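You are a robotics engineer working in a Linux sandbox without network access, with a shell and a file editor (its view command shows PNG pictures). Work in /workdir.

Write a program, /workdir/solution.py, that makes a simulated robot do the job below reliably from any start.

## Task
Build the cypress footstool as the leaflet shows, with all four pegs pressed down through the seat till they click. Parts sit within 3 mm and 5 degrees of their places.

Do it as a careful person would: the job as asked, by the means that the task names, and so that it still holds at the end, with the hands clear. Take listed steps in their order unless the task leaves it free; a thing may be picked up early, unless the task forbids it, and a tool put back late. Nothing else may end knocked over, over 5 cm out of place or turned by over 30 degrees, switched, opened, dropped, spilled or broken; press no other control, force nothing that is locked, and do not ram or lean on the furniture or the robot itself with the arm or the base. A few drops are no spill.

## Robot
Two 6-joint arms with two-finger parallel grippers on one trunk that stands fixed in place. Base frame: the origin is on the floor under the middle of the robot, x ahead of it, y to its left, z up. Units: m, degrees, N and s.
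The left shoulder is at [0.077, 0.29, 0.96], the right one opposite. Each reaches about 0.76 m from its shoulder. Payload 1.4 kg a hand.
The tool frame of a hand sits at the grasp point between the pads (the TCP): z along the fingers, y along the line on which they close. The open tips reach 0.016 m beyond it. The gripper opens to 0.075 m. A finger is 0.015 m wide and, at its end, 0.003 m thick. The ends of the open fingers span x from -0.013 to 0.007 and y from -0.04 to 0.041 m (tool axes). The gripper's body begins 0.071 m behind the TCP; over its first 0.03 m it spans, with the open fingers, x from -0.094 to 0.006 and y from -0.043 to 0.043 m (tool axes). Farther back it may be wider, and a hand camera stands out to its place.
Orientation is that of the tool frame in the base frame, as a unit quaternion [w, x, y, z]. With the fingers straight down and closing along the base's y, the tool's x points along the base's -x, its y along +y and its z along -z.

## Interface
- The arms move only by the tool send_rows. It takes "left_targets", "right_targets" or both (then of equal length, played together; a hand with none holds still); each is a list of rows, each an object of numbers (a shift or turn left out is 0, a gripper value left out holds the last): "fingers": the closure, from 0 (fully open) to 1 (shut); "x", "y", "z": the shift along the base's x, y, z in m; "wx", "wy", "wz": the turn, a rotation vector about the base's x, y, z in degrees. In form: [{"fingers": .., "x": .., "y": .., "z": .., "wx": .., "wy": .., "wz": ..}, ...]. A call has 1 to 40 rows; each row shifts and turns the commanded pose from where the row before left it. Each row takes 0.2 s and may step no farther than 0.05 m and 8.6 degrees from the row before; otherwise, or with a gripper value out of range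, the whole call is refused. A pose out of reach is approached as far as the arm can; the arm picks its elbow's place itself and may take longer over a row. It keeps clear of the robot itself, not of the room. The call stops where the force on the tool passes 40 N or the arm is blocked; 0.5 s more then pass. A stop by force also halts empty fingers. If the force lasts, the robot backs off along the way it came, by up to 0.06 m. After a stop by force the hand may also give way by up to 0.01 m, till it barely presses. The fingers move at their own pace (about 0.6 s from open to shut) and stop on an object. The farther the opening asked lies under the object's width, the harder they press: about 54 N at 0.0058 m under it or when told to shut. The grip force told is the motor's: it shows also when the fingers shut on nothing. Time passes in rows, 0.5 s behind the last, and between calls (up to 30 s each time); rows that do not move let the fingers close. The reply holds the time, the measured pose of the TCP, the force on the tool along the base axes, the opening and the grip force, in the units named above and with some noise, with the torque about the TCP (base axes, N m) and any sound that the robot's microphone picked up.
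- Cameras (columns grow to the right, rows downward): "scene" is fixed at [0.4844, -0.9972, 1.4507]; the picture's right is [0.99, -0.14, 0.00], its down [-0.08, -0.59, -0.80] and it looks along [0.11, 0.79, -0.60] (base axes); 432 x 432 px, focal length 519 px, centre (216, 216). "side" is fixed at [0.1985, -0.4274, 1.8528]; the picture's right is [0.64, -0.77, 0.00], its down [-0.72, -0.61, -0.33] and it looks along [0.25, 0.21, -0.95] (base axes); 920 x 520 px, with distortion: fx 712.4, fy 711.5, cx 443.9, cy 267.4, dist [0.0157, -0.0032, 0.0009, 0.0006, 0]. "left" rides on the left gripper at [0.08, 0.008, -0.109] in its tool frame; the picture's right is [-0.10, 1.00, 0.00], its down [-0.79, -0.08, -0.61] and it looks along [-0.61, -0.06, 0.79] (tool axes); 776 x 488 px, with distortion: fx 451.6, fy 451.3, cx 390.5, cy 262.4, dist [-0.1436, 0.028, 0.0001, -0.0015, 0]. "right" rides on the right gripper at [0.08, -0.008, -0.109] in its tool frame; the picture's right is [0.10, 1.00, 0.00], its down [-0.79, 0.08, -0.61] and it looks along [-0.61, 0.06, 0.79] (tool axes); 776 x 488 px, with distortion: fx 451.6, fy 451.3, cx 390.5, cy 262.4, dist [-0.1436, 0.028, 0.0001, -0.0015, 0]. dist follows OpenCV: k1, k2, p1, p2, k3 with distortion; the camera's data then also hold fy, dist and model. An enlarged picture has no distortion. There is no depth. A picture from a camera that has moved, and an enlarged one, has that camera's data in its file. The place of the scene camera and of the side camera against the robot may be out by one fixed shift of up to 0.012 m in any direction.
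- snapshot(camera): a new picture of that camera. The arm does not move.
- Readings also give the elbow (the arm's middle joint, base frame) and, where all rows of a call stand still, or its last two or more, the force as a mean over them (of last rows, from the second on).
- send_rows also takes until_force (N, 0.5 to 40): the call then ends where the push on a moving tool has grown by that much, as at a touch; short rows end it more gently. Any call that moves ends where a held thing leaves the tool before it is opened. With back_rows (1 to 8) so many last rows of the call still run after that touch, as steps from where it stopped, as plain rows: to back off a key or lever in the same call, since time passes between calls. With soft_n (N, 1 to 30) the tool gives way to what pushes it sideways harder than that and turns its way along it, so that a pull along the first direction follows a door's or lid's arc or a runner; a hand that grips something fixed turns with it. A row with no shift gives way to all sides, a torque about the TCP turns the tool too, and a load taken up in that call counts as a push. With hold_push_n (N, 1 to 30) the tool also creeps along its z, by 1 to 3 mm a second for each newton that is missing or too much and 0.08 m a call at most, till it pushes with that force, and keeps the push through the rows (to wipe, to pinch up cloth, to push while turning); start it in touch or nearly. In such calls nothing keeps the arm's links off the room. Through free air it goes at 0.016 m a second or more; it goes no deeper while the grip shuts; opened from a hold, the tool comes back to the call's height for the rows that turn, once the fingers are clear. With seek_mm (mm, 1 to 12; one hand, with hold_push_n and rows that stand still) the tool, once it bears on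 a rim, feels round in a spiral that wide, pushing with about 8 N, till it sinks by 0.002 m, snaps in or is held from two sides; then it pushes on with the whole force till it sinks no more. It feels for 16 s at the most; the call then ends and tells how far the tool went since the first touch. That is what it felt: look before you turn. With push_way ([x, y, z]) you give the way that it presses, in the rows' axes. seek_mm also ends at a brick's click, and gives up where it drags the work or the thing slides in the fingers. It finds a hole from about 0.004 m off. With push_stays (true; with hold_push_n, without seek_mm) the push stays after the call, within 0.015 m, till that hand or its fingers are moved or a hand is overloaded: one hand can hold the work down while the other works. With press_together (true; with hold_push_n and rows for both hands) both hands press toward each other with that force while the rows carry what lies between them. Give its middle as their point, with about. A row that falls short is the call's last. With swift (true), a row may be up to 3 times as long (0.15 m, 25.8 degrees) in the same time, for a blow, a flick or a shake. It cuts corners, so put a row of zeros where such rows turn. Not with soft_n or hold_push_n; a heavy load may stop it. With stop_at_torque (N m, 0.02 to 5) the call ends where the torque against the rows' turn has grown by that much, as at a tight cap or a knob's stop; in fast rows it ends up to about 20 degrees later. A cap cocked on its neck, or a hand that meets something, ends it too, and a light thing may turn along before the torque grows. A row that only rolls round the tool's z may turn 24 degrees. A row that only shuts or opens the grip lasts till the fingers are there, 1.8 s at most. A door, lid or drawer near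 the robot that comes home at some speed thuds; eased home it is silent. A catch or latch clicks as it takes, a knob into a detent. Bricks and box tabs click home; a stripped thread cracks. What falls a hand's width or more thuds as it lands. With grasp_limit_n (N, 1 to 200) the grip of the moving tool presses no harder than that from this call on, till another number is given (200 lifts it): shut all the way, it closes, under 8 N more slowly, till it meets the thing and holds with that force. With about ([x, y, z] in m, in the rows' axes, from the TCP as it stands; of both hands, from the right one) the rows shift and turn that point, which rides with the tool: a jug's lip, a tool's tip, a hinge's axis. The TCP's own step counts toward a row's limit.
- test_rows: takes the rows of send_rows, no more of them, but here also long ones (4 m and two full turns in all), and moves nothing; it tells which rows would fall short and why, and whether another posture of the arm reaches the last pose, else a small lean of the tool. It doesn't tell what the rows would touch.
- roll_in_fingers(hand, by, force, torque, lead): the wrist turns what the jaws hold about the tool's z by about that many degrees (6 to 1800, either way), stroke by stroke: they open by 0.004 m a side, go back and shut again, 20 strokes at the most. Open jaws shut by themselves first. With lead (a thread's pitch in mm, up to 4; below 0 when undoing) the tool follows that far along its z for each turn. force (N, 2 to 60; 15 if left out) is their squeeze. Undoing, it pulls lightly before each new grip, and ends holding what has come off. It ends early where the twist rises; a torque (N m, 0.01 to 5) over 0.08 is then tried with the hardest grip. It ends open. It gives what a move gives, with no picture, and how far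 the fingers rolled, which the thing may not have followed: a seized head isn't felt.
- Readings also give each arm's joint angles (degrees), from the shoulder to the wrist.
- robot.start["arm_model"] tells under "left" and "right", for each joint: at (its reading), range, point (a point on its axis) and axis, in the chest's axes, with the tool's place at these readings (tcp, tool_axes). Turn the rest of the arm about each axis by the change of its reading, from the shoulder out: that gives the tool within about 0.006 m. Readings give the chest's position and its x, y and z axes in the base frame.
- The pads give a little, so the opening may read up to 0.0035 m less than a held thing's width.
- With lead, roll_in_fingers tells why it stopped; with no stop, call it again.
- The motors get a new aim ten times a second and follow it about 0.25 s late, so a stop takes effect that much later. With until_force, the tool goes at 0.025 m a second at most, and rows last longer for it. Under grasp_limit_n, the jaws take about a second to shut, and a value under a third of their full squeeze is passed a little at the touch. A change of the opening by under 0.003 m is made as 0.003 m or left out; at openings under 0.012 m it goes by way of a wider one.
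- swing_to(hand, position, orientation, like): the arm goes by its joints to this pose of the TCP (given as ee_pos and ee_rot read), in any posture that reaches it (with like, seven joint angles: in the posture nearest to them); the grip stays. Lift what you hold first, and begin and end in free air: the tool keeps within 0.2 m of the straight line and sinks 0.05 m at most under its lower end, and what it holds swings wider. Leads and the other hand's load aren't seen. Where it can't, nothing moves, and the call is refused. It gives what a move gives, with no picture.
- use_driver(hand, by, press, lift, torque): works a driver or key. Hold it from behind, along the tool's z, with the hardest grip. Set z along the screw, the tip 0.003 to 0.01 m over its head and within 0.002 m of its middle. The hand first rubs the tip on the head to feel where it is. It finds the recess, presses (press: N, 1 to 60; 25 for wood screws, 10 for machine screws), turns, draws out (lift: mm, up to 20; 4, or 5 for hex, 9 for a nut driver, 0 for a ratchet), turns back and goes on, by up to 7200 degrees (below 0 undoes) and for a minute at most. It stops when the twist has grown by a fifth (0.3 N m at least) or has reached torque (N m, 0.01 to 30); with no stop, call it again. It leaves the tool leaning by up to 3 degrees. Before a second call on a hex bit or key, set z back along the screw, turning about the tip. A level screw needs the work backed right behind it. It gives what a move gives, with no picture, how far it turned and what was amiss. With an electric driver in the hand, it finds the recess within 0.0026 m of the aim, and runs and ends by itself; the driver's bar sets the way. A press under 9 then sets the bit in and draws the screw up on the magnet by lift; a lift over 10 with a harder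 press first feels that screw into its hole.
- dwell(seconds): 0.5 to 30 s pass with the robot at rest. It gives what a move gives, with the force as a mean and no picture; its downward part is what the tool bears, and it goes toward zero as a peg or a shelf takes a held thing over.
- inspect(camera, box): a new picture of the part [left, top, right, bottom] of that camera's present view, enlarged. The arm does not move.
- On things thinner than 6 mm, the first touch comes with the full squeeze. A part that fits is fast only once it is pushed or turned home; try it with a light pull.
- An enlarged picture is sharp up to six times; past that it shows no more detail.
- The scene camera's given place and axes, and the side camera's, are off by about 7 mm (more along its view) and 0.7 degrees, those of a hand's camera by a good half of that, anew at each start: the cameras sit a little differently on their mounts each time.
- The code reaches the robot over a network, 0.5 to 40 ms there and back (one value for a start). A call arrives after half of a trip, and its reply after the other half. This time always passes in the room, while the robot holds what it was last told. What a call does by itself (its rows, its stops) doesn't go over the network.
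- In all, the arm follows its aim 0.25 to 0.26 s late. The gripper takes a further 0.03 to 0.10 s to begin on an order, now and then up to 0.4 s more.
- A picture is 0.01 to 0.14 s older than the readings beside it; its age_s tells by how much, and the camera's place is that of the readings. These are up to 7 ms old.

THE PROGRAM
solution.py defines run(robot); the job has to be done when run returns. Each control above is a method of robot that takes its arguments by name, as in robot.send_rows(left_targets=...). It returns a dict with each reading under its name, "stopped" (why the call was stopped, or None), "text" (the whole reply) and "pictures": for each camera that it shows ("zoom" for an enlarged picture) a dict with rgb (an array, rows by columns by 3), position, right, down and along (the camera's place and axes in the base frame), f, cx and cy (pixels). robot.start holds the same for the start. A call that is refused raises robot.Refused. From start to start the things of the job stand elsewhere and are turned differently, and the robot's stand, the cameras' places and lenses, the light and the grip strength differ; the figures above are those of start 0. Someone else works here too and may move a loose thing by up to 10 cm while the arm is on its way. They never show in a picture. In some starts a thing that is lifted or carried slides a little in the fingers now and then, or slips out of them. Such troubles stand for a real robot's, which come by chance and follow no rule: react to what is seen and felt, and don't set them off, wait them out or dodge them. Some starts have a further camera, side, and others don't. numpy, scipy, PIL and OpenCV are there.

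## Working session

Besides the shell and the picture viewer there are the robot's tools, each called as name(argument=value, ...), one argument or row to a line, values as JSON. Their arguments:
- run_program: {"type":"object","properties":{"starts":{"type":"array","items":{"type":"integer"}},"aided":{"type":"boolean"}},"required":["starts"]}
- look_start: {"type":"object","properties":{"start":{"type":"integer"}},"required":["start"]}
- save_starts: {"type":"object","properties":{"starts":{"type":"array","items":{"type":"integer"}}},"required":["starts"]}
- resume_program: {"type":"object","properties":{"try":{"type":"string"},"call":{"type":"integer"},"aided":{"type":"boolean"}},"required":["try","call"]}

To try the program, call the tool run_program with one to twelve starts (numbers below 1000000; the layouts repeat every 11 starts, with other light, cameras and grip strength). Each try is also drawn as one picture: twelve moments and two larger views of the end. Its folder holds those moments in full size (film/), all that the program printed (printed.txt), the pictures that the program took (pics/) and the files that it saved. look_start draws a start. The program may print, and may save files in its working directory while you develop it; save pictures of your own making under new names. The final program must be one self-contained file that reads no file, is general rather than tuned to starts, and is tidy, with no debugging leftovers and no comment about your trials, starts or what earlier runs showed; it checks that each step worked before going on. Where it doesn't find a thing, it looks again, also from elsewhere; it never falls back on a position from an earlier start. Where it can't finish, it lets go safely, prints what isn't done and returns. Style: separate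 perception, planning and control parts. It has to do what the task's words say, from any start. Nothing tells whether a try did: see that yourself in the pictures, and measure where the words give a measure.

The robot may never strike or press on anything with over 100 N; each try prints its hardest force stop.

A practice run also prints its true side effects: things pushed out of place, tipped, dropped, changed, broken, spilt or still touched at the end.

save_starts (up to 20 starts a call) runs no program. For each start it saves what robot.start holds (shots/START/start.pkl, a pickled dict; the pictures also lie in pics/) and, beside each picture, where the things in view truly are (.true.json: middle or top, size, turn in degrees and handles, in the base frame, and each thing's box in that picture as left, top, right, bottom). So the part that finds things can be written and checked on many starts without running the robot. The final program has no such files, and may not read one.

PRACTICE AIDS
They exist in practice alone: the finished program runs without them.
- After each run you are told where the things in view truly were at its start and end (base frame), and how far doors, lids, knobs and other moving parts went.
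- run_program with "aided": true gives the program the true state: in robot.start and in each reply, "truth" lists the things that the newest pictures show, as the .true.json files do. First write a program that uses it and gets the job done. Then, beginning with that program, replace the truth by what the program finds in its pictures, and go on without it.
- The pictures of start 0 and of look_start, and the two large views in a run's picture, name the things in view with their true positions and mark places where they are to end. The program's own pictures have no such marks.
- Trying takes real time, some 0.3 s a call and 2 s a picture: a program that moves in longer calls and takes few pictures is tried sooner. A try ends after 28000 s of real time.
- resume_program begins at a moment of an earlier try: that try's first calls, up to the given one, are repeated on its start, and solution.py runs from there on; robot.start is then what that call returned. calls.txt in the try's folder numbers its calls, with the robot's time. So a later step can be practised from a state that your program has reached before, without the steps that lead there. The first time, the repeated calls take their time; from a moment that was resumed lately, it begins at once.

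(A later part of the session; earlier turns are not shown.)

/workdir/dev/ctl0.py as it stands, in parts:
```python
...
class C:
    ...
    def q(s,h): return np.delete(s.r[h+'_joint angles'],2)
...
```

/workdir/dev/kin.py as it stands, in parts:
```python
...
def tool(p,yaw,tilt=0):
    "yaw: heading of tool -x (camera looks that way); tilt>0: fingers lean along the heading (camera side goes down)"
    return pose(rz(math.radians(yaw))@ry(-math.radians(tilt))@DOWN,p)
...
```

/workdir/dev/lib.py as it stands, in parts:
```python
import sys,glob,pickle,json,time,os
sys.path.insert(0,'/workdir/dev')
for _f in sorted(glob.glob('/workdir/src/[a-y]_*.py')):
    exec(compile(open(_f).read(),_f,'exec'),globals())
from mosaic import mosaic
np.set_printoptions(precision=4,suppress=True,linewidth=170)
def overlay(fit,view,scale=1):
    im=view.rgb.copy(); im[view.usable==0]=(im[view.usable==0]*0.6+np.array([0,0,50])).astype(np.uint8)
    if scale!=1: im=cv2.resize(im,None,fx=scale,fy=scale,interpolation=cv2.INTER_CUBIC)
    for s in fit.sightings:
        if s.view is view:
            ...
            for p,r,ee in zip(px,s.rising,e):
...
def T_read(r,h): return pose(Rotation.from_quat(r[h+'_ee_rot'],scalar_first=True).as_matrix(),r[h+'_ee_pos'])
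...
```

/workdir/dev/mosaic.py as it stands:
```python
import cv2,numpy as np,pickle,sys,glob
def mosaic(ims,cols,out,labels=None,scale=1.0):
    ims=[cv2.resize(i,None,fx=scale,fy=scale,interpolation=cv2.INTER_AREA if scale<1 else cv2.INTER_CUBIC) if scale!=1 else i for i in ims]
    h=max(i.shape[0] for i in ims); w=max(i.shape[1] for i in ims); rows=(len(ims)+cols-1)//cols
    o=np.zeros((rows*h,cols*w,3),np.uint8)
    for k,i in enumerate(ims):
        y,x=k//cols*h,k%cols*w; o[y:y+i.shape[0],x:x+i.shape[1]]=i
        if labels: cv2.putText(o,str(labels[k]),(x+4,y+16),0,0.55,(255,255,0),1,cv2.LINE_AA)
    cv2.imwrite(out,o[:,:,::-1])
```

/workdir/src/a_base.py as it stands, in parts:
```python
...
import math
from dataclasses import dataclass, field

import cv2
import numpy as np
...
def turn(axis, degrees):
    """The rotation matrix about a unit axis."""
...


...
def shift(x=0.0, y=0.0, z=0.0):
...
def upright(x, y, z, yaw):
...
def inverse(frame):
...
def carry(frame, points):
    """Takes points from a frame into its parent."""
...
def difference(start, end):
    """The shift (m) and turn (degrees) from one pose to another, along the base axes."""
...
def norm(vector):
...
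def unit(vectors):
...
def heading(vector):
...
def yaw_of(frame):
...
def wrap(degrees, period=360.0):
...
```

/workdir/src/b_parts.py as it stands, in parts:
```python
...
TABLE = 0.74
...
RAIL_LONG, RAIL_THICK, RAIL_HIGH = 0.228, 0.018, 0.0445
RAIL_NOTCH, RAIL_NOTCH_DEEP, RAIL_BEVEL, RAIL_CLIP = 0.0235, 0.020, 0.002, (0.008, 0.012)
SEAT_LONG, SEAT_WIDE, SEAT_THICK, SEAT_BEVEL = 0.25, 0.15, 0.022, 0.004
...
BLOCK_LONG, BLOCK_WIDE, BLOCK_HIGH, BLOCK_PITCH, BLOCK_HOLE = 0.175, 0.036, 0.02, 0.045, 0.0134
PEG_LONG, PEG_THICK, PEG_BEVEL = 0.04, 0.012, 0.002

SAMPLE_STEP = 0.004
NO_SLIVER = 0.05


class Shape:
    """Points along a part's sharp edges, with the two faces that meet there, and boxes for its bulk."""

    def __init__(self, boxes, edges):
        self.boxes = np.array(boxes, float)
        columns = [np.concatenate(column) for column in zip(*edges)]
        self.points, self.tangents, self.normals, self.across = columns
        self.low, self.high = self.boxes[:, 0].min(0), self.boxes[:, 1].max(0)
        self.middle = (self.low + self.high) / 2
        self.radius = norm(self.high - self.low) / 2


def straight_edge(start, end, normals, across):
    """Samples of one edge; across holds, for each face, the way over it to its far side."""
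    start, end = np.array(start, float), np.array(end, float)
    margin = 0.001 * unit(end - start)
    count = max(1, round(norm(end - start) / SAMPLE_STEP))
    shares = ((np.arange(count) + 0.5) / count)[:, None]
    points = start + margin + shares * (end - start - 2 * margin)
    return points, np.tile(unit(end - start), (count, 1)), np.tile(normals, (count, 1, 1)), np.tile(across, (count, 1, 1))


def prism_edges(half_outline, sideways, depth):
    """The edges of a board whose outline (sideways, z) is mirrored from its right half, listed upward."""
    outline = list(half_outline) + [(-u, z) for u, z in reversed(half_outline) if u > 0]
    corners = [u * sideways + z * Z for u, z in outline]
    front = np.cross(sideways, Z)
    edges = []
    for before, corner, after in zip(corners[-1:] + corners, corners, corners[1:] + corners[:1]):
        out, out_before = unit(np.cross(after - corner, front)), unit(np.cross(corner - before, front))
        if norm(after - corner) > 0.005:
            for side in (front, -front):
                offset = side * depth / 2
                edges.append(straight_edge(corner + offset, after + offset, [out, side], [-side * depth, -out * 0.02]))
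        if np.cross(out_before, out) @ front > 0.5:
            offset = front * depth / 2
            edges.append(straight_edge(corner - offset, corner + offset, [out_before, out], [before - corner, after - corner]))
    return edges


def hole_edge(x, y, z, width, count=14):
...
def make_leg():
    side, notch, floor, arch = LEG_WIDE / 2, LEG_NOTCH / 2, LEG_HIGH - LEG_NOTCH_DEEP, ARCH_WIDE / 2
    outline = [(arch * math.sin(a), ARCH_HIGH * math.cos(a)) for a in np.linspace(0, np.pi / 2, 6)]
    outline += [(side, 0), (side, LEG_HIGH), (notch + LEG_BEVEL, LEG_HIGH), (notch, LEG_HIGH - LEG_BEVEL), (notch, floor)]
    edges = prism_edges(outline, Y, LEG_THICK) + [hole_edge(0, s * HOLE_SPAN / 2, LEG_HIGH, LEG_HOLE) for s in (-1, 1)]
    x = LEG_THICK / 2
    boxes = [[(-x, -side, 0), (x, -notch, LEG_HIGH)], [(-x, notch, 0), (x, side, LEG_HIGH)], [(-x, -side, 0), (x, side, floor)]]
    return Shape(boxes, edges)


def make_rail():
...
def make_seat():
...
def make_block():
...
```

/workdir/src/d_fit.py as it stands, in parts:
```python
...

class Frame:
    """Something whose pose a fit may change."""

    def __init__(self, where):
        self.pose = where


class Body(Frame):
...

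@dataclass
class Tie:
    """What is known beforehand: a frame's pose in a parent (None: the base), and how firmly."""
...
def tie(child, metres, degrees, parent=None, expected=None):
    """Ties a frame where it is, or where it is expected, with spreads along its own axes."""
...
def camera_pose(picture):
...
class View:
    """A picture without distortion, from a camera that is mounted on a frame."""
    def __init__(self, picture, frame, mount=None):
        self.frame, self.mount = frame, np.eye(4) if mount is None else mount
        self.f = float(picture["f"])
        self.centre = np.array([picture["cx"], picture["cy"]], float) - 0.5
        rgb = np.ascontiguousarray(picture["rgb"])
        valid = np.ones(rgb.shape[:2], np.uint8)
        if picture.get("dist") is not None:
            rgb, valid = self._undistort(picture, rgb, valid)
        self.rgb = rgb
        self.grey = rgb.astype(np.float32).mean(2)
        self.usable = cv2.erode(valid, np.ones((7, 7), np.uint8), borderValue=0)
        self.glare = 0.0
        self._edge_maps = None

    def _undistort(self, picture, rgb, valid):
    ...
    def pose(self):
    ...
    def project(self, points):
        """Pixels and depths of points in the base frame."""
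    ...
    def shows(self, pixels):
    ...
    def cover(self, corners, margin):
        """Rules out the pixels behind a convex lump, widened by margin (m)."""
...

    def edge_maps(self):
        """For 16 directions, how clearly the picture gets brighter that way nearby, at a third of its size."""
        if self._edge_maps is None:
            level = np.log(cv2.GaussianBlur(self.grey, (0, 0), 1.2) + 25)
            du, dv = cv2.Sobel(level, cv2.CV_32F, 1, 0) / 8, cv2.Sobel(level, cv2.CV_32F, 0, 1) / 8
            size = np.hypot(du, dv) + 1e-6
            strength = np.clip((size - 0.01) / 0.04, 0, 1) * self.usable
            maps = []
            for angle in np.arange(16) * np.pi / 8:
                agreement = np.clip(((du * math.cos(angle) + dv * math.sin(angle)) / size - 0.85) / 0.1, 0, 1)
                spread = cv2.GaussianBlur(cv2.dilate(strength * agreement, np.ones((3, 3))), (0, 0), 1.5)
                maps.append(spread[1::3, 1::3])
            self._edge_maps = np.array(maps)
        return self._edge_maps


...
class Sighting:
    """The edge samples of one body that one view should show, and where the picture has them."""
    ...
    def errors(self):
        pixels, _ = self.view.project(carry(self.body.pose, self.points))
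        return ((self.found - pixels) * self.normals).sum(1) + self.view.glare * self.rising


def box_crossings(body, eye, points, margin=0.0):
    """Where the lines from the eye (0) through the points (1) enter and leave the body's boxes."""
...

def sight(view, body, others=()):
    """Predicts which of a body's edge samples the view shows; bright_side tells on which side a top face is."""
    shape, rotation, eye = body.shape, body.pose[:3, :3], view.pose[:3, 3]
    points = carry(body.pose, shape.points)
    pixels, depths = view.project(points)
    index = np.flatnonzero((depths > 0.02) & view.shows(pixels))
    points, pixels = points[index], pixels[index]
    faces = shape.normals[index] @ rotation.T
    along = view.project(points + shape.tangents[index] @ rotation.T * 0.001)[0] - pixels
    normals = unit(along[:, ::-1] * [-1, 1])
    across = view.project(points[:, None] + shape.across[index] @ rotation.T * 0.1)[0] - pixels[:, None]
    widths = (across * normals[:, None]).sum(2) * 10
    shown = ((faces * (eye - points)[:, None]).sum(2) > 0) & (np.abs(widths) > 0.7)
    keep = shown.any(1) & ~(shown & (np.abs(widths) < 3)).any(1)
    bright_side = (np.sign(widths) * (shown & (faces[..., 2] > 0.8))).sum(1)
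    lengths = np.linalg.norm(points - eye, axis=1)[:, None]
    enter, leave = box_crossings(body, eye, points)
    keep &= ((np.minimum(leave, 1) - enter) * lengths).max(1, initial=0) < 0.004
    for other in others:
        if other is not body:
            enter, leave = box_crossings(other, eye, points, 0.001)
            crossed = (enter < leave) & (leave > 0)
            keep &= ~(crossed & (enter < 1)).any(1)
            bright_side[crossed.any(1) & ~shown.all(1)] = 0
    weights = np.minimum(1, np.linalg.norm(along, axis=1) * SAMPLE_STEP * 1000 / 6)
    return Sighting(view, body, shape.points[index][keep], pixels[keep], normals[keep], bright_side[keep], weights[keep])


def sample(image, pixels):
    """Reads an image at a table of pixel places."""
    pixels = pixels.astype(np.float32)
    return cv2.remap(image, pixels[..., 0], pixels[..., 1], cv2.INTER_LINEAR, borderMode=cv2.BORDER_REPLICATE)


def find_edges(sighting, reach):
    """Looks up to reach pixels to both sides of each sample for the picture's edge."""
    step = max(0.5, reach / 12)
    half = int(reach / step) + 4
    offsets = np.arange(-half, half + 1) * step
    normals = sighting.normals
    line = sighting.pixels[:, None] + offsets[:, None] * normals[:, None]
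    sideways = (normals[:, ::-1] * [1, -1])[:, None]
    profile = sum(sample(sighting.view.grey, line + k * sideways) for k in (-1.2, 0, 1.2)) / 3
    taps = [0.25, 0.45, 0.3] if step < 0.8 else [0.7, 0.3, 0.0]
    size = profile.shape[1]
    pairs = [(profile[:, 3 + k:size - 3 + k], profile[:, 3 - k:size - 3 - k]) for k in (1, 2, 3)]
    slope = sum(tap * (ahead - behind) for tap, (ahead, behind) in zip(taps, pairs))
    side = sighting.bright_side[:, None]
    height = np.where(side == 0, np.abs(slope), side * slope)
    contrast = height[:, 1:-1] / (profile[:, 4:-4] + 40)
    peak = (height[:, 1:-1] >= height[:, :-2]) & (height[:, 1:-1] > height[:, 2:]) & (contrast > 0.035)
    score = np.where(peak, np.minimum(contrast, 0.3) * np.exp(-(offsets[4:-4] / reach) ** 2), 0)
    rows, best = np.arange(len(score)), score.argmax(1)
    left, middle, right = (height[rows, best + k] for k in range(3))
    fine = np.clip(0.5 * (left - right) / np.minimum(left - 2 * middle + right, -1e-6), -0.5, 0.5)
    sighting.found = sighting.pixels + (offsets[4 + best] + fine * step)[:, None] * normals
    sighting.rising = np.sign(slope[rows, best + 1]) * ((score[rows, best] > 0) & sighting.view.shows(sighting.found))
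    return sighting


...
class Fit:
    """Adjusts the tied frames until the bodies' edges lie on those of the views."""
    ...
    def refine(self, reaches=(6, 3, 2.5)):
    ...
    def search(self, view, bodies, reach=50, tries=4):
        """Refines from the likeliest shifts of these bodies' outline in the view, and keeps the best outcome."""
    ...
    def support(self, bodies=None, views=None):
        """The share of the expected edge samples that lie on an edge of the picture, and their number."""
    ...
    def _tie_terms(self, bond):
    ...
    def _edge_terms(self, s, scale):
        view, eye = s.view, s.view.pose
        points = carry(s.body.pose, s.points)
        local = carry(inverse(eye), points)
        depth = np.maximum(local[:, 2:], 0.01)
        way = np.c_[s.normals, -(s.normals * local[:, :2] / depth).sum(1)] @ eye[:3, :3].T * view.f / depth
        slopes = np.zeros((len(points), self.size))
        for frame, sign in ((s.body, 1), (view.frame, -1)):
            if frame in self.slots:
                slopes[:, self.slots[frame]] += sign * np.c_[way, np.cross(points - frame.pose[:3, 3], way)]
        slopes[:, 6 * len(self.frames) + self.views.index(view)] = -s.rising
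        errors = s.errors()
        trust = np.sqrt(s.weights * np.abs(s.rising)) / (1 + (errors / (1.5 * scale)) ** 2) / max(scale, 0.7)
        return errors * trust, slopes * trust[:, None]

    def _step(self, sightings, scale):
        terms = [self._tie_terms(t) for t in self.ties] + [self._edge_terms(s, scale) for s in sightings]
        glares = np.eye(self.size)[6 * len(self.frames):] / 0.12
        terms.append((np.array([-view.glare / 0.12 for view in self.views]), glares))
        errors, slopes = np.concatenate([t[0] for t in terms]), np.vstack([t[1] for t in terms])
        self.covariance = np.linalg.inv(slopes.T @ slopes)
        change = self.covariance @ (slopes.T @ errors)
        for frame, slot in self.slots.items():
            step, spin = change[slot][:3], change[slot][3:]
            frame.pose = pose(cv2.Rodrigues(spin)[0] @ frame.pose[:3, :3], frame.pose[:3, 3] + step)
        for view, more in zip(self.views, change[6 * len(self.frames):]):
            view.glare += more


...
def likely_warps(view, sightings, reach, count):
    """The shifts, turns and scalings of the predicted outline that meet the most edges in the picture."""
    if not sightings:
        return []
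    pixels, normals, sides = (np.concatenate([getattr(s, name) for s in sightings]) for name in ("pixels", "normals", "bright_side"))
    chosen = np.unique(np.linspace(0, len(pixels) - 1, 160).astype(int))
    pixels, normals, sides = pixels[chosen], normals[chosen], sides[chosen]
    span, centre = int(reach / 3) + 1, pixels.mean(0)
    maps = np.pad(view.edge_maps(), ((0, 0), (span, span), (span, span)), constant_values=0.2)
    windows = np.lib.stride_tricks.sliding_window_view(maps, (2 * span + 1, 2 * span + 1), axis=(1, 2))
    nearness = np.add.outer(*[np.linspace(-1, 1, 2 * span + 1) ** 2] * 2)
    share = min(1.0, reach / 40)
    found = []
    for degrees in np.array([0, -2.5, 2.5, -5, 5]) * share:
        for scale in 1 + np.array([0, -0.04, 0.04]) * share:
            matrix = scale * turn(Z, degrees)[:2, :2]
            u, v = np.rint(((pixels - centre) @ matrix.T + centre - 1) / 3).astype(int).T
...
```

```bash
cd /workdir; python3 - <<'EOF'
s=open('src/b_parts.py').read()
s=s.replace("RAIL_NOTCH, RAIL_NOTCH_DEEP, RAIL_BEVEL, RAIL_CLIP = 0.0235, 0.020,","RAIL_NOTCH, RAIL_NOTCH_DEEP, RAIL_BEVEL, RAIL_CLIP = 0.0235, 0.0205,")
s=s.replace("PEG_LONG, PEG_THICK, PEG_BEVEL = 0.04, 0.012, 0.002","PEG_LONG, PEG_THICK, PEG_BEVEL = 0.04, 0.012, (0.0022, 0.003)")
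s=s.replace('''NO_SLIVER = 0.05
''','''NO_SLIVER = 0.05
CONTACT_SHADE = 0.0007  # a standing part's lower edge shows this much above its underside
''')
a=s.index('class Shape:'); b=s.index('def straight_edge')
s=s[:a]+'''class Shape:
    """Boxes for the bulk of a thing."""

    channel = "grey"

    def __init__(self, boxes):
        self.boxes = np.array(boxes, float)
        self.low, self.high = self.boxes[:, 0].min(0), self.boxes[:, 1].max(0)
        self.middle = (self.low + self.high) / 2
        self.radius = norm(self.high - self.low) / 2


class Board(Shape):
    """A wooden part: points along its sharp edges, with the two faces that meet there."""

    def __init__(self, boxes, edges):
        super().__init__(boxes)
        self.points, self.tangents, self.normals, self.across = (np.concatenate(column) for column in zip(*edges))
        self.points[:, 2] = np.maximum(self.points[:, 2], CONTACT_SHADE)


class Peg(Shape):
    """A bevelled cylinder along z, told from its surroundings by its red."""

    channel = "red"

    def __init__(self):
        radius, end = PEG_THICK / 2, PEG_LONG / 2
        super().__init__([[(-radius, -radius, -end), (radius, radius, end)]])
        rings = [(radius - PEG_BEVEL[0], end), (radius, end - PEG_BEVEL[1])]
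        angles = np.arange(32) * np.pi / 16
        self.corners = np.array([(r * math.cos(a), r * math.sin(a), side * z) for r, z in rings for side in (-1, 1) for a in angles])

    def outline(self, eye):
        """Points of the outline as seen from the eye, its direction there and the way to its redder side."""
        ahead = unit(-eye)
        first = unit(np.cross(ahead, X if abs(ahead[0]) < 0.7 else Y))
        rays = self.corners - eye
        flat = np.c_[rays @ first, rays @ np.cross(ahead, first)] / (rays @ ahead)[:, None]
        order = cv2.convexHull((flat * 1e3).astype(np.float32), returnPoints=False).ravel()
        order = np.r_[order, order[0]]
        walked = np.r_[0, np.cumsum(np.linalg.norm(np.diff(flat[order], axis=0), axis=1))]
        stops = (np.arange(40) + 0.5) / 40 * walked[-1]
        here, beyond = (np.stack([np.interp(s, walked, c) for c in self.corners[order].T], 1) for s in (stops, stops + 1e-5))
        return here, unit(beyond - here), -here


'''+s[b:]
s=s.replace('return Shape(','return Board(')
s+='''LEG, RAIL, SEAT, BLOCK, PEG = make_leg(), make_rail(), make_seat(), make_block(), Peg()


'''
open('src/b_parts.py','w').write(s)

s=open('src/d_fit.py').read()
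a=s.index('def sight(view'); b=s.index('def sample(image')
s=s[:a]+'''def sight(view, body, others=()):
    """Predicts which of a body's edge samples the view shows, and on which side of each the picture is brighter."""
    shape, rotation, eye = body.shape, body.pose[:3, :3], view.pose[:3, 3]
    if isinstance(shape, Board):
        own, tangents, inward = shape.points, shape.tangents, None
    else:
        own, tangents, inward = shape.outline(carry(inverse(body.pose), eye))
    points = carry(body.pose, own)
    pixels, depths = view.project(points)
    index = np.flatnonzero((depths > 0.02) & view.shows(pixels))
    own, points, pixels = own[index], points[index], pixels[index]
    along = view.project(points + tangents[index] @ rotation.T * 0.001)[0] - pixels
    normals = unit(along[:, ::-1] * [-1, 1])
    if inward is None:
        keep, bright_side, crease = board_faces(view, body, index, points, pixels, normals)
    else:
        bright_side = np.sign(((view.project(points + inward[index] @ rotation.T * 0.1)[0] - pixels) * normals).sum(1))
        keep = crease = np.ones(len(index), bool)
    for other in others:
        if other is not body:
            enter, leave = box_crossings(other, eye, points, 0.001)
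            crossed = (enter < leave) & (leave > 0)
            keep = keep & ~(crossed & (enter < 1)).any(1)
            bright_side[crossed.any(1) & ~crease] = 0
    weights = np.minimum(1, np.linalg.norm(along, axis=1) * SAMPLE_STEP * 1000 / 6)
    return Sighting(view, body, own[keep], pixels[keep], normals[keep], bright_side[keep], weights[keep])


def board_faces(view, body, index, points, pixels, normals):
    """Which samples are in plain sight, on which side they have a top face, and which show both their faces."""
    rotation, eye = body.pose[:3, :3], view.pose[:3, 3]
    faces = body.shape.normals[index] @ rotation.T
    across = view.project(points[:, None] + body.shape.across[index] @ rotation.T * 0.1)[0] - pixels[:, None]
    widths = (across * normals[:, None]).sum(2) * 10
    shown = ((faces * (eye - points)[:, None]).sum(2) > 0) & (np.abs(widths) > 0.7)
    enter, leave = box_crossings(body, eye, points)
    buried = (np.minimum(leave, 1) - enter).max(1, initial=0) * np.linalg.norm(points - eye, axis=1) > 0.004
    keep = shown.any(1) & ~(shown & (np.abs(widths) < 3)).any(1) & ~buried
    return keep, (np.sign(widths) * (shown & (faces[..., 2] > 0.8))).sum(1), shown.all(1)


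'''+s[b:]
s=s.replace("profile = sum(sample(sighting.view.grey, line","image = getattr(sighting.view, sighting.body.shape.channel)\n    profile = sum(sample(image, line")
s=s.replace("        self.glare = 0.0\n        self._edge_maps = None\n","        self.glare = GLARE\n")
s=s.replace("np.array([-view.glare / 0.12 for","np.array([(GLARE - view.glare) / 0.12 for")
s=s.replace('''

class Frame:''','''
GLARE = 0.2  # pixels by which bright faces usually spread over their edges


class Frame:''',1)
a=s.index('    def edge_maps(self)'); b=s.index('@dataclass\nclass Sighting')
s=s[:a]+'''    @cached_property
    def red(self):
        red, green, _ = cv2.split(cv2.GaussianBlur(self.rgb.astype(np.float32), (0, 0), 0.6))
        return np.maximum(400 * (red - green) / (red + green + 25), 0)

    @cached_property
    def edge_maps(self):
        """For 16 directions, how clearly the picture gets brighter that way nearby, at a third of its size."""
        level = np.log(cv2.GaussianBlur(self.grey, (0, 0), 1.2) + 25)
        du, dv = cv2.Sobel(level, cv2.CV_32F, 1, 0) / 8, cv2.Sobel(level, cv2.CV_32F, 0, 1) / 8
        size = np.hypot(du, dv) + 1e-6
        strength = np.clip((size - 0.01) / 0.04, 0, 1) * self.usable
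        maps = []
        for angle in np.arange(16) * np.pi / 8:
            agreement = np.clip(((du * math.cos(angle) + dv * math.sin(angle)) / size - 0.85) / 0.1, 0, 1)
            maps.append(cv2.GaussianBlur(cv2.dilate(strength * agreement, np.ones((3, 3))), (0, 0), 1.5)[1::3, 1::3])
        return np.array(maps)


'''+s[b:]
s=s.replace("view.edge_maps()","view.edge_maps")
s=s.replace("return ((self.found - pixels) * self.normals).sum(1) + self.view.glare * self.rising","return ((self.found - pixels) * self.normals).sum(1) + self.view.glare * self.glaring\n\n    @property\n    def glaring(self):\n        return self.rising * (self.body.shape.channel == \"grey\")")
s=s.replace("self.views.index(view)] = -s.rising","self.views.index(view)] = -s.glaring")
open('src/d_fit.py','w').write(s)
s=open('src/a_base.py').read()
s=s.replace("from dataclasses import dataclass, field\n","from dataclasses import dataclass, field\nfrom functools import cached_property\n")
open('src/a_base.py','w').write(s)
EOF
cat > dev/fing.py <<'EOF'
from lib import *
from scipy.spatial import cKDTree
# x, y beyond the inner face, z
V=np.array([[0.005,0.020,-0.052],[0.005,0.0065,-0.011],[0.005,0.003,0.014],[0.004,0.001,0.016],[-0.007,0.0,0.016],[-0.009,0,0.014],[-0.040,0.001,-0.024]])
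SEG=[(0,1,12),(1,2,9),(3,4,5),(5,6,14)]
class Fing(Shape):
    def __init__(s,w): super().__init__([[(0,0,0),(0,0,0)]]); s.w=w
    def outline(s,eye):
        P=[];T=[];I=[]
        for side in (-1,1):
            for k,(a,b,n) in enumerate(SEG):
                if s.w<0.03 and k>1: continue
                A,B=[(V[i]+[0,s.w/2,0])*[1,side,1] for i in (a,b)]
                t=np.linspace(0.1,0.9,n)[:,None]; P.append(A+t*(B-A)); T.append(np.tile(unit(B-A),(n,1)))
                I.append(np.tile([[0,side*.01,0],[0,side*.01,0],[0,0,.01],[-.01,0,.008]][k],(n,1)))
        return np.vstack(P),np.vstack(T),np.vstack(I)
items=[]
for i in range(20):
    s=pickle.load(open(f'shots/{i}/start.pkl','rb'))
    for h in ('left','right'): items.append((s['pictures'][h],s,h))
for p in pickle.load(open('runs/004_start0/data.pkl','rb')):
    if p['tag'] in('shut','open'): items.append((p,p['read'],'right'))
views=[];B=[];ties=[];ims=[]
for k,(p,r,h) in enumerate(items):
    fr=Frame(inverse(T_read(r,h))@camera_pose(p)) if k<41 else fr
    v=View(p,fr); b=Body('f',Fing(r[h+'_width']),np.eye(4)); 
    if k<41: t=tie(fr,(0.002,0.002,0.003),0.3); ties.append(t); Fit([v],[b],[t]).search(v,[b],30)
    views.append(v);B.append(b)
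for it,reach in enumerate([8,6,5,4,3,3,2.5,2.5,2.5]):
    f=Fit(views,B,ties); f.sightings=[find_edges(sight(v,b),reach) for v,b in zip(views,B)]
    E=[];J=[]
    for t in ties:
        e,j=f._tie_terms(t); E.append(e); J.append(np.c_[j,np.zeros((6,V.size))])
    for s in f.sightings:
        P0=s.body.shape.outline(0)[0]; dP=[]
        for k in range(V.size):
            V.flat[k]+=1e-6; dP.append((s.body.shape.outline(0)[0]-P0)/1e-6); V.flat[k]-=1e-6
        e,j=f._edge_terms(s,reach/4); idx=cKDTree(P0).query(s.points)[1]
        way=-j[:,f.slots[s.view.frame]][:,:3]
        E.append(e);J.append(np.c_[j,np.einsum('ni,nik->nk',way,np.stack(dP,-1)[idx])])
    E=np.concatenate(E);J=np.vstack(J); H=J.T@J; n0=6*len(f.frames)
    H[np.arange(n0,f.size),np.arange(n0,f.size)]+=1e8; H[np.arange(f.size,len(H)),np.arange(f.size,len(H))]+=1/0.0004**2
    d=np.linalg.solve(H,J.T@E)
    for fr,sl in f.slots.items(): fr.pose=pose(cv2.Rodrigues(d[sl][3:])[0]@fr.pose[:3,:3],fr.pose[:3,3]+d[sl][:3])
    V+=d[f.size:].reshape(V.shape)
print(f.support(),V*1000)
D=np.array([np.r_[1000*difference(t.expected,t.child.pose)[0],difference(t.expected,t.child.pose)[1]] for t in ties]); print(D.mean(0),D.std(0),D[0:40:2].mean(0),D[1:40:2].mean(0),D[1],D[40],sep='\n')
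print(np.round([f.support([b])[0] for b in B],2))
mosaic([overlay(f,views[i],2)[400:1000,400:1500] for i in (0,5,40,41)],2,'view/m1.png',scale=0.7)
EOF
python3 dev/fing.py
```

```text
(np.float64(0.9494280553883203), np.float64(3154.0)) [[  8.1002  22.0294 -51.2804]
 [  7.5287   6.3839 -12.2574]
 [  7.0894   2.074   13.9026]
 [  4.1477  -0.7476  15.2629]
 [ -6.9056  -0.5898  14.7144]
 [ -6.7603  -1.1537  12.0721]
 [-38.9435   0.5829 -24.9086]]
[-0.992  -0.4331  1.2654  0.0145  0.0005  0.014 ]
[3.2673 2.2619 3.4812 0.2107 0.2081 0.1919]
[-1.602  -0.7656  1.6093 -0.0184  0.0106  0.0541]
[-0.2723 -0.0578  0.8221  0.0403 -0.0381 -0.0134]
[-2.7313 -0.1591  3.3652  0.2568  0.4408 -0.2377]
[-3.1876 -1.29    3.2522  0.1563  0.572  -0.2406]
[0.98 0.99 0.98 0.94 0.99 1.   0.95 0.99 0.98 1.   0.89 0.99 0.96 0.96 0.98 0.95 0.98 0.88 0.99 1.   0.94 0.89 0.91 0.95 0.91 0.94 0.96 0.96 0.94 1.   0.89 1.   0.61
 0.96 0.96 0.95 0.91 0.95 0.96 0.99 0.99 0.98]
```

View /workdir/view/m1.png

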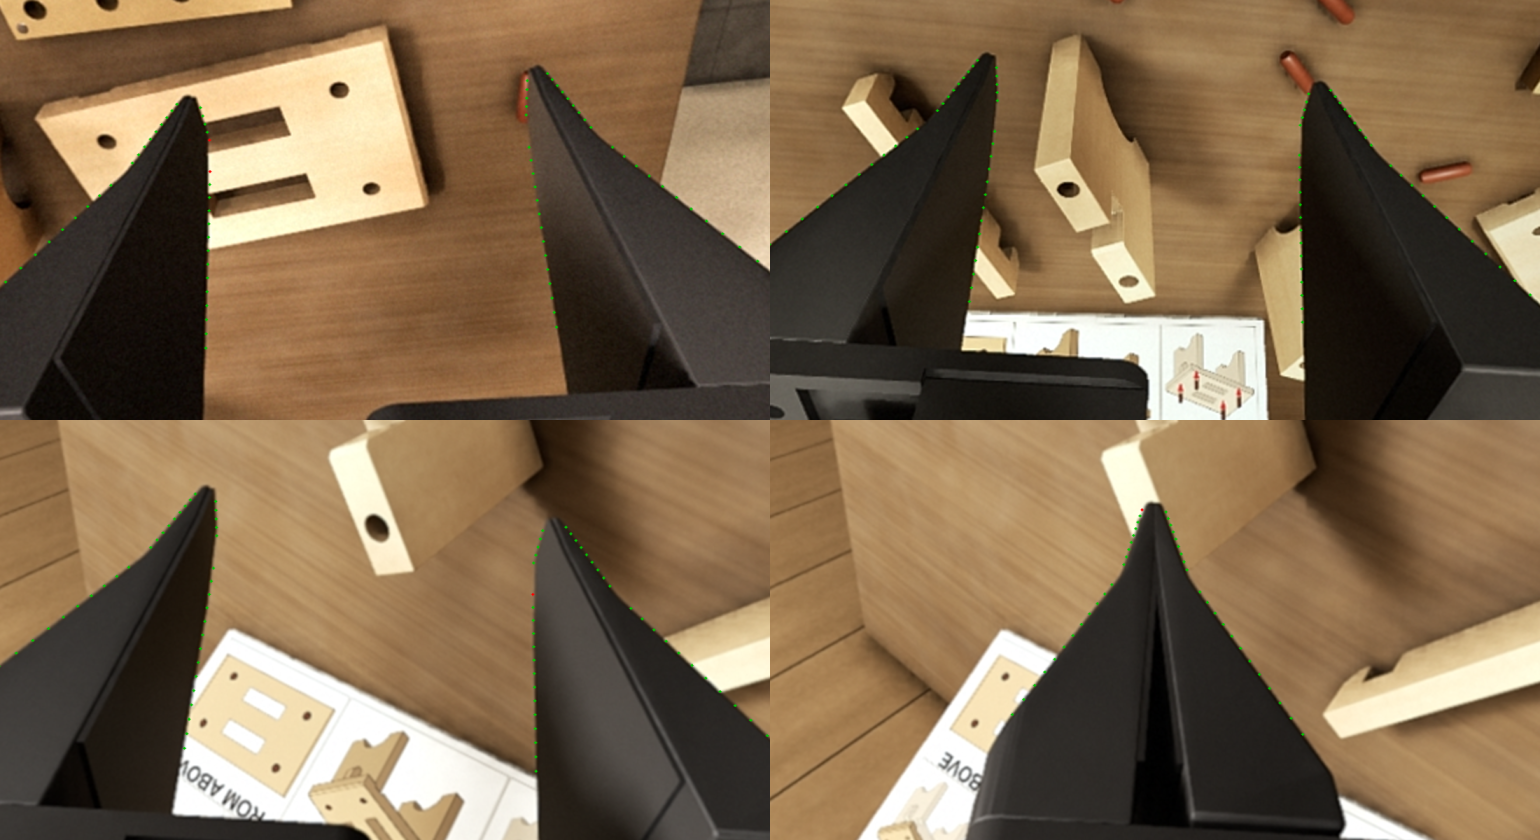

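```bash
cd /workdir
cat > src/c_arm.py <<'EOF'
# ======================================================================================
# The robot. Joint angles: swing, shoulder, elbow, wrist pitch, wrist yaw, roll; all zero
# with the upper arm upright and forearm and tool pointing ahead.
# ======================================================================================

SIDES = {"left": 1, "right": -1}
SWING_AXIS, SHOULDER_OUT, SHOULDER_HIGH = (0.06, 0.3), 0.02, 0.96
UPPER_ARM, FOREARM, WRIST = 0.264, (0.245, 0.06), 0.074
FLANGE = pose(turn(Y, 90), (0.1663, 0, -0.044))
JOINT_LOW = np.array([-130, -80, -66, -88, -88, -118])
JOINT_HIGH = np.array([130, 110, 85, 88, 88, 118])
JOINT_AXES = (2, 1, 1, 1, 2, 0)
FULL_OPENING, FINGER_REACH = 0.075, 0.016


def turns(axis, radians):
    """Poses that turn about x, y or z (0, 1, 2), for an array of angles."""
    result = np.zeros(np.shape(radians) + (4, 4))
    a, b = (axis + 1) % 3, (axis + 2) % 3
    result[..., axis, axis] = result[..., 3, 3] = 1
    result[..., a, a] = result[..., b, b] = np.cos(radians)
    result[..., b, a] = np.sin(radians)
    result[..., a, b] = -np.sin(radians)
    return result


def link_poses(hand, joints):
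    """The poses of the six links and of the tool."""
    offsets = [(SWING_AXIS[0], SIDES[hand] * SWING_AXIS[1], SHOULDER_HIGH), (SHOULDER_OUT, 0, 0), (0, 0, UPPER_ARM),
               (FOREARM[0], 0, FOREARM[1]), (WRIST, 0, 0), (0, 0, 0)]
    links = [np.eye(4)]
    for k, offset in enumerate(offsets):
        links.append(links[-1] @ shift(*offset) @ turns(JOINT_AXES[k], np.radians(joints[..., k])))
    return links[1:] + [links[-1] @ FLANGE]


def tool_pose(hand, joints):
    return link_poses(hand, joints)[-1]


def solve_joints(hand, tools):
    """The joint angles for tool poses; NaN where they are too far off."""
    flange = tools @ inverse(FLANGE)
    x, y, z = np.moveaxis(flange[..., :3, 3] - [SWING_AXIS[0], SIDES[hand] * SWING_AXIS[1], SHOULDER_HIGH], -1, 0)
    swing = np.arctan2(y, x)
    flange = turns(2, -swing) @ flange
    yaw = np.arcsin(flange[..., 1, 0].clip(-1, 1))
    pitch = np.arctan2(-flange[..., 2, 0], flange[..., 0, 0])
    out, up = np.hypot(x, y) - SHOULDER_OUT - WRIST * np.cos(pitch), z + WRIST * np.sin(pitch)
    forearm = math.hypot(*FOREARM)
    cosine = (out ** 2 + up ** 2 - UPPER_ARM ** 2 - forearm ** 2) / (2 * UPPER_ARM * forearm)
    bend = np.arccos(np.where(np.abs(cosine) <= 1, cosine, np.nan))
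    shoulder = np.arctan2(out, up) - np.arctan2(forearm * np.sin(bend), UPPER_ARM + forearm * np.cos(bend))
    elbow = bend - math.atan2(*FOREARM)
    rest = turns(2, -yaw) @ turns(1, -pitch) @ flange
    roll = np.arctan2(rest[..., 2, 1], rest[..., 1, 1])
    return np.degrees(np.stack([swing, shoulder, elbow, pitch - shoulder - elbow, yaw, roll], -1))


def joint_room(joints):
    """Degrees left to the nearest end of a joint's range."""
    return np.nan_to_num(np.minimum(joints - JOINT_LOW, JOINT_HIGH - joints).min(-1), nan=-90)


def joint_slopes(hand, joints):
    """How the tool shifts and turns per radian of each joint."""
    *links, tool = link_poses(hand, joints)
    axes = np.array([link[:3, k] for link, k in zip(links, JOINT_AXES)])
    return np.hstack([np.cross(axes, [tool[:3, 3] - link[:3, 3] for link in links]), axes]).T


def pointing(facing, lean=0.0, roll=0.0):
    """A tool rotation: fingers down, camera looking along the heading, fingers leaning that way and to its left."""
    return turn(Z, facing) @ turn(X, roll) @ turn(Y, -lean) @ np.diag([-1.0, 1, -1])


def lump(low_end, high_end):
    """Eight corners from two rectangles (x from, x to, y from, y to, z)."""
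    return np.array([[[(end[i], end[j], end[4]) for j in (2, 3)] for i in (0, 1)] for end in (low_end, high_end)], float)


def box_lump(low, high):
    return lump(*[(low[0], high[0], low[1], high[1], z) for z in (low[2], high[2])])


def lump_points(lumps, spacing):
    """Points spread over the skin of some lumps."""
    points = []
    for corners in lumps:
        shares = [np.linspace(0, 1, int(np.linalg.norm(np.diff(corners, axis=k), axis=-1).max() / spacing) + 2) for k in range(3)]
        a, b, c = (grid.ravel() for grid in np.meshgrid(*shares))
        skin = (a % 1 == 0) | (b % 1 == 0) | (c % 1 == 0)
        points.append(np.einsum("in,jn,kn,ijkd->nd", [1 - a, a], [1 - b, b], [1 - c, c], corners)[skin])
    return np.unique(np.vstack(points).round(4), axis=0)


def finger_lumps(opening):
    cuts = [(-0.008, 0.007, 0.003, FINGER_REACH), (-0.029, 0.008, 0.0065, -0.012), (-0.058, 0.008, 0.02, -0.045)]
    ends = [(back, front, opening / 2 - 0.0005, opening / 2 + thick, z) for back, front, thick, z in cuts]
    return [lump(a, b) * [1, side, 1] for a, b in zip(ends, ends[1:]) for side in (-1, 1)]


def palm_lumps(opening):
    """The fingers' roots and slides, and the gripper's body."""
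    inner, outer = opening / 2, opening / 2 + 0.023
    root = lump((-0.058, 0.008, inner, outer, -0.045), (-0.096, 0.008, inner, outer, -0.055))
    wide = max(outer, 0.043)
    return [root, root * [1, -1, 1], box_lump((-0.096, -wide, -0.09), (0.008, wide, -0.062))]


MOTOR_LUMPS = [box_lump((-0.074, -0.03, -0.2), (-0.014, 0.03, -0.09))]
CAMERA_LUMPS = [box_lump((-0.014, -0.012, -0.13), (0.08, 0.012, -0.118)), box_lump((0.078, -0.02, -0.14), (0.108, 0.02, -0.107))]
ARM_LUMPS = {1: box_lump((-0.04, -0.05, 0), (0.04, 0.05, 0.3)), 2: box_lump((-0.03, -0.04, 0.01), (0.28, 0.04, 0.1)),
             3: box_lump((-0.03, -0.04, -0.035), (0.105, 0.04, 0.095))}


class Fingers(Shape):
    """The dark outline that a hand's camera sees of its own open fingers."""

    # Each edge: start, end (y counted from the finger's inner face), samples, and the way out of the finger.
    EDGES = [((8.1, 22.0, -51.3), (7.5, 6.4, -12.3), 12, (0, 10, 0)), ((7.5, 6.4, -12.3), (7.1, 2.1, 13.9), 9, (0, 10, 0)),
             ((4.1, -0.7, 15.3), (-6.9, -0.6, 14.7), 5, (0, 0, 10)), ((-6.8, -1.2, 12.1), (-38.9, 0.6, -24.9), 14, (-10, 0, 8))]

    def __init__(self, opening):
        super().__init__(np.zeros((1, 2, 3)))
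        rows = []
        for start, end, count, out in self.EDGES:
            way = np.subtract(end, start)
            rows += [np.array([start + share * way + Y * opening * 500, way, out]) / 1000 * [1, side, 1]
                     for share in np.linspace(0.1, 0.9, count) for side in (-1, 1)]
        self.rows = np.array(rows)

    def outline(self, eye):
        return self.rows[:, 0], unit(self.rows[:, 1]), self.rows[:, 2]


EOF
cat > src/e_find.py <<'EOF'
# ======================================================================================
# Perception, second part: searching whole pictures.
# ======================================================================================

SEARCH_LOW, SEARCH_HIGH = np.array([0.2, -0.72]), np.array([0.9, 0.72])


class LevelMap:
    """A view laid onto a level plane; rows run along x and columns along y."""

    def __init__(self, view, height, cell=0.002):
        self.cell = cell
        x, y = np.meshgrid(*[np.arange(low, high, cell) for low, high in zip(SEARCH_LOW, SEARCH_HIGH)], indexing="ij")
        self.pixels, depths = view.project(np.stack([x, y, np.full_like(x, height)], -1))
        self.shown = view.shows(self.pixels.reshape(-1, 2)).reshape(x.shape) & (depths > 0.02)
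        self.blur = max(0.3, 0.4 * cell * view.f / np.median(depths[self.shown])) if self.shown.any() else 1.0

    def read(self, image):
        return sample(cv2.GaussianBlur(image, (0, 0), self.blur), self.pixels)

    def places(self, cells):
        return SEARCH_LOW + np.asarray(cells) * self.cell


def top_face_guesses(view, shape, rest, count):
    """Likely poses of a part that rests on the table in a given way, from the outline of its bright upper face."""
    points, faces, across = carry(rest, shape.points), shape.normals @ rest[:3, :3].T, shape.across @ rest[:3, :3].T
    height = points[:, 2].max()
    edge, face = np.nonzero((faces[..., 2] > 0.99) & (points[:, 2:] > height - 0.001))
    points, inward = points[edge, :2], unit(across[edge, face, :2])
    level = LevelMap(view, TABLE + height, 0.0025)
    brightness = np.log(level.read(view.grey) + 25)
    slopes = [cv2.Sobel(brightness, cv2.CV_32F, *order) / 8 for order in ((0, 1), (1, 0))]
    gain = level.shown / np.maximum(np.hypot(*slopes), 0.07)
    slopes = [cv2.GaussianBlur(slope * gain, (0, 0), 1.0) for slope in slopes]
    half = int(np.linalg.norm(points, axis=1).max() / level.cell) + 2
    best, best_yaw = np.full(gain.shape, -1.0), np.zeros(gain.shape)
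    for yaw in range(0, 180 if np.abs(points.mean(0)).max() < 0.001 and rest[2, 2] > 0.9 else 360, 3):
        matrix = turn(Z, yaw)[:2, :2]
        cells = tuple(np.rint(points @ matrix.T / level.cell + half).astype(int).T)
        score = 0
        for slope, weights in zip(slopes, (inward @ matrix.T).T):
            stencil = np.zeros((2 * half + 1, 2 * half + 1), np.float32)
            np.add.at(stencil, cells, weights / len(points))
            score = score + cv2.filter2D(slope, -1, stencil, borderType=cv2.BORDER_CONSTANT)
        best_yaw[score > best] = yaw
        best = np.maximum(best, score)
    peaks = np.argwhere((best == cv2.dilate(best, np.ones((9, 9)))) & (best > 0.12))
    peaks = sorted(peaks, key=lambda cell: -best[tuple(cell)])[:count]
    return [upright(*level.places(cell), TABLE, best_yaw[tuple(cell)]) @ rest for cell in peaks]


def is_woody(colours):
    red, green, blue = np.moveaxis(colours.astype(float), -1, 0)
    return (red > 1.04 * blue) & (green > 0.62 * red) & (red > 70)


def peg_guesses(view, height=TABLE + PEG_THICK / 2):
    """Poses of the red patches that are about the size of a lying peg, each with how red it is."""
    level = LevelMap(view, height, 0.0012)
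    red = level.read(view.red)
    around = cv2.medianBlur(cv2.resize(red, None, fx=0.25, fy=0.25).clip(0, 255).astype(np.uint8), 21)
    excess = (red - cv2.resize(around, red.shape[::-1])) * level.shown
    count, labels, stats, _ = cv2.connectedComponentsWithStats((excess > 32).astype(np.uint8))
    guesses = []
    for label in range(1, count):
        left, top, wide, high, area = stats[label]
        if not 0.00015 < area * level.cell ** 2 < 0.003:
            continue
        window = np.s_[top:top + high, left:left + wide]
        patch = excess[window] * (labels[window] == label)
        strength = np.percentile(patch[patch > 0], 80)
        places = level.places(np.argwhere(patch > 0.55 * strength) + [top, left])
        spreads, axes = np.linalg.eigh(np.cov(places.T))
        thick, long = np.sqrt(12 * spreads.clip(0))
        if strength > 48 and 0.006 < thick < 0.028 and 0.018 < long < 0.058:
            guesses.append((strength, lying_peg(*places.mean(0), heading(axes[:, 1]), height)))
    return sorted(guesses, key=lambda guess: -guess[0])


def lying_peg(x, y, facing, height=TABLE + PEG_THICK / 2):
    return upright(x, y, height, facing) @ pose(turn(Y, 90))


EOF
cat > dev/det1.py <<'EOF'
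from lib import *
def joints_of(r,h):
    s=SIDES[h]; q=np.delete(r[h+'_joint angles'],2); return np.array([-s*q[0],q[1],q[2]-90,q[3],s*(q[4]-90),-s*q[5]])
def mask(v,r):
    for h in SIDES:
        L=link_poses(h,joints_of(r,h)); w=r[h+'_width']
        for l in finger_lumps(w)+palm_lumps(w)+MOTOR_LUMPS+CAMERA_LUMPS: v.cover(carry(L[-1],l.reshape(-1,3)),0.008)
        for k,l in ARM_LUMPS.items(): v.cover(carry(L[k],l.reshape(-1,3)),0.012)
def truth(i):
    seen={}
    for f in glob.glob(f'/workdir/shots/{i}/pics/*.true.json'):
        for t in json.load(open(f))['things']: seen[(t['name'],tuple(t['centre']))]=t
    return list(seen.values())
if __name__=='__main__':
  ims=[]
  for i in range(11):
    S=pickle.load(open(f'shots/{i}/start.pkl','rb')); tr=truth(i)
    for c in ['side','scene']:
        p=S['pictures'][c]; v=View(p,Frame(camera_pose(p))); mask(v,S); t0=time.time(); out=[]
        for name,sh,n in [('leg',LEG,4),('rail',RAIL,3),('seat',SEAT,2),('block',BLOCK,2)]:
            o=[]
            for g in top_face_guesses(v,sh,np.eye(4),n):
                b=Body(name,sh,g); f=Fit([v],[b],[tie(b,(0.005,0.005,0.004),(0.5,0.5,3))]).refine((4,3,2.5))
                ok=any(name in t['name'] and norm(b.pose[:2,3]-t['centre'][:2])<0.03 and abs(wrap(yaw_of(b.pose)-t['yaw'],180))<5 for t in tr)
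                o.append('%s%.2f/%d'%('*' if ok else '',*f.support()))
            out.append(name+' '+' '.join(o))
        out.append('peg '+' '.join('%s%d'%('*' if any('peg' in t['name'] and norm(g[:2,3]-t['centre'][:2])<0.03 for t in tr) else '',s) for s,g in peg_guesses(v)))
        print(i,c,' | '.join(out),'%.1fs'%(time.time()-t0))
        if c=='side':
            L=LevelMap(v,TABLE,0.003); im=L.read(v.rgb); im[~L.shown]//=3; im=np.ascontiguousarray(im[::-1,::-1])
            for x in (0.3,0.7): im[int((0.9-x)/0.003),::3]=(0,255,255)
            ims.append(im)
  mosaic(ims,3,'view/m1.png',range(11),1.2)
EOF
python3 dev/det1.py
```

```text
0 side leg *0.96/74 0.35/23 0.33/22 0.32/21 | rail *0.99/58 0.58/47 0.33/18 | seat *0.99/123 *0.66/84 | block 0.96/48 0.59/29 | peg *77 *76 *73 11.8s
0 scene leg *0.98/92 *0.88/56 0.37/14 0.39/16 | rail *0.95/70 *0.74/53 0.47/19 | seat *0.64/41 0.42/26 | block 0.98/29 0.57/16 | peg *94 *91 *87 *68 66 11.7s
1 side leg *0.93/69 *0.91/52 0.27/11 0.25/16 | rail *0.89/62 0.46/31 0.45/31 | seat *1.00/104 0.61/61 | block 0.99/44 0.71/28 | peg *96 *96 *80 *75 48 11.2s
1 scene leg *0.92/56 *0.94/67 0.36/20 0.43/28 | rail *0.79/49 0.65/10 0.62/9 | seat *0.80/66 0.45/38 | block 0.99/16 0.40/10 | peg *80 *77 *75 *68 51 51 51 12.0s
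2 side leg *0.96/48 0.46/23 *0.90/45 0.29/11 | rail 0.52/42 0.49/39 0.45/36 | seat *1.00/142 0.62/87 | block 0.99/49 0.62/30 | peg *75 *74 *72 *62 11.4s
2 scene leg *0.94/50 *0.94/65 0.39/30 0.36/27 | rail *0.96/65 0.52/36 0.53/35 | seat *0.90/72 0.40/31 | block 0.99/26 0.50/21 | peg *81 *80 *78 63 *55 50 11.1s
3 side leg *0.95/57 *0.94/78 0.49/32 0.47/33 | rail *0.98/77 0.78/29 0.74/27 | seat *1.00/100 0.57/56 | block 0.94/84 0.73/64 | peg *97 *92 *88 *81 12.0s
3 scene leg *0.95/78 *0.94/64 0.33/25 0.25/16 | rail *1.00/63 0.69/11 0.72/11 | seat *0.88/47 0.60/38 | block 0.36/16 0.38/18 | peg *73 *69 *66 *62 11.4s
4 side leg *1.00/58 *0.96/50 0.57/33 *0.59/34 | rail *1.00/52 0.63/51 0.61/51 | seat *0.88/117 *0.36/48 | block 0.89/34 0.75/30 | peg *75 *70 *67 *66 11.1s
4 scene leg *0.85/64 *0.90/50 0.35/23 0.35/21 | rail *0.99/60 0.64/39 0.26/5 | seat *0.94/66 0.44/30 | block 0.93/26 0.56/16 | peg *74 *68 *68 *63 48 48 11.8s
5 side leg *0.94/26 0.29/11 0.40/11 0.34/13 | rail *1.00/40 0.61/36 0.58/35 | seat *0.99/69 0.50/37 | block 0.47/17 0.31/10 | peg *68 *63 11.9s
5 scene leg *0.91/69 0.29/21 0.35/23 0.39/23 | rail *0.73/33 0.46/7 0.76/9 | seat *0.99/178 0.49/78 | block 0.98/70 0.63/50 | peg *89 *74 *72 *63 12.1s
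6 side leg *0.96/63 *0.87/32 0.34/23 0.29/19 | rail *0.98/61 0.46/11 0.32/8 | seat *1.00/87 0.59/53 | block 0.99/40 0.69/27 | peg *91 *84 *70 61 50 48 12.0s
6 scene leg *0.90/61 0.33/21 0.26/16 0.31/17 | rail 0.40/5 0.48/24 0.62/8 | seat *0.92/100 0.44/38 | block 0.89/58 0.59/36 | peg *95 *89 *83 *74 10.9s
7 side leg *0.94/50 0.48/33 0.36/19 0.37/20 | rail *0.95/31 0.41/31 0.45/35 | seat 0.15/20 0.15/20 | block 0.53/22 0.23/11 | peg *83 *78 *64 10.8s
7 scene leg *0.92/40 0.31/17 0.41/10 0.30/17 | rail 0.57/27 0.78/10 0.80/11 | seat *0.99/69 0.50/35 | block 0.99/35 0.74/26 | peg *86 *61 *60 10.5s
8 side leg *0.94/27 *0.73/23 0.34/11 0.39/10 | rail *1.00/36 0.55/12 0.50/11 | seat *1.00/63 0.56/35 | block 0.98/28 0.73/19 | peg *76 *72 *71 48 10.7s
8 scene leg *0.96/60 0.28/22 0.27/18 0.27/18 | rail *0.88/52 0.53/26 0.75/32 | seat *1.00/122 *0.69/84 | block 0.99/60 0.67/38 | peg *98 *90 *83 *66 52 10.3s
9 side leg *0.97/51 *0.95/31 0.31/20 0.26/18 | rail *0.99/45 0.54/15 0.46/28 | seat *0.99/110 0.61/67 | block 0.46/30 0.49/31 | peg *74 *74 *69 52 10.5s
9 scene leg *0.93/62 *0.91/41 0.43/16 0.47/18 | rail *0.98/59 0.77/27 0.80/28 | seat *0.93/68 0.56/40 | block 0.57/20 0.54/19 | peg *69 *61 *52 10.2s
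10 side leg *1.00/43 *0.98/49 0.44/17 0.47/17 | rail *0.95/29 *0.74/22 0.48/30 | seat *1.00/89 0.51/42 | block 0.35/15 0.37/32 | peg *89 *87 *85 *77 57 10.5s
10 scene leg *0.93/43 *0.97/73 0.42/11 0.38/29 | rail *0.96/66 0.73/11 0.64/10 | seat *0.62/50 0.36/28 | block 0.95/17 0.69/15 | peg *87 *72 *70 66 *61 10.3s
```

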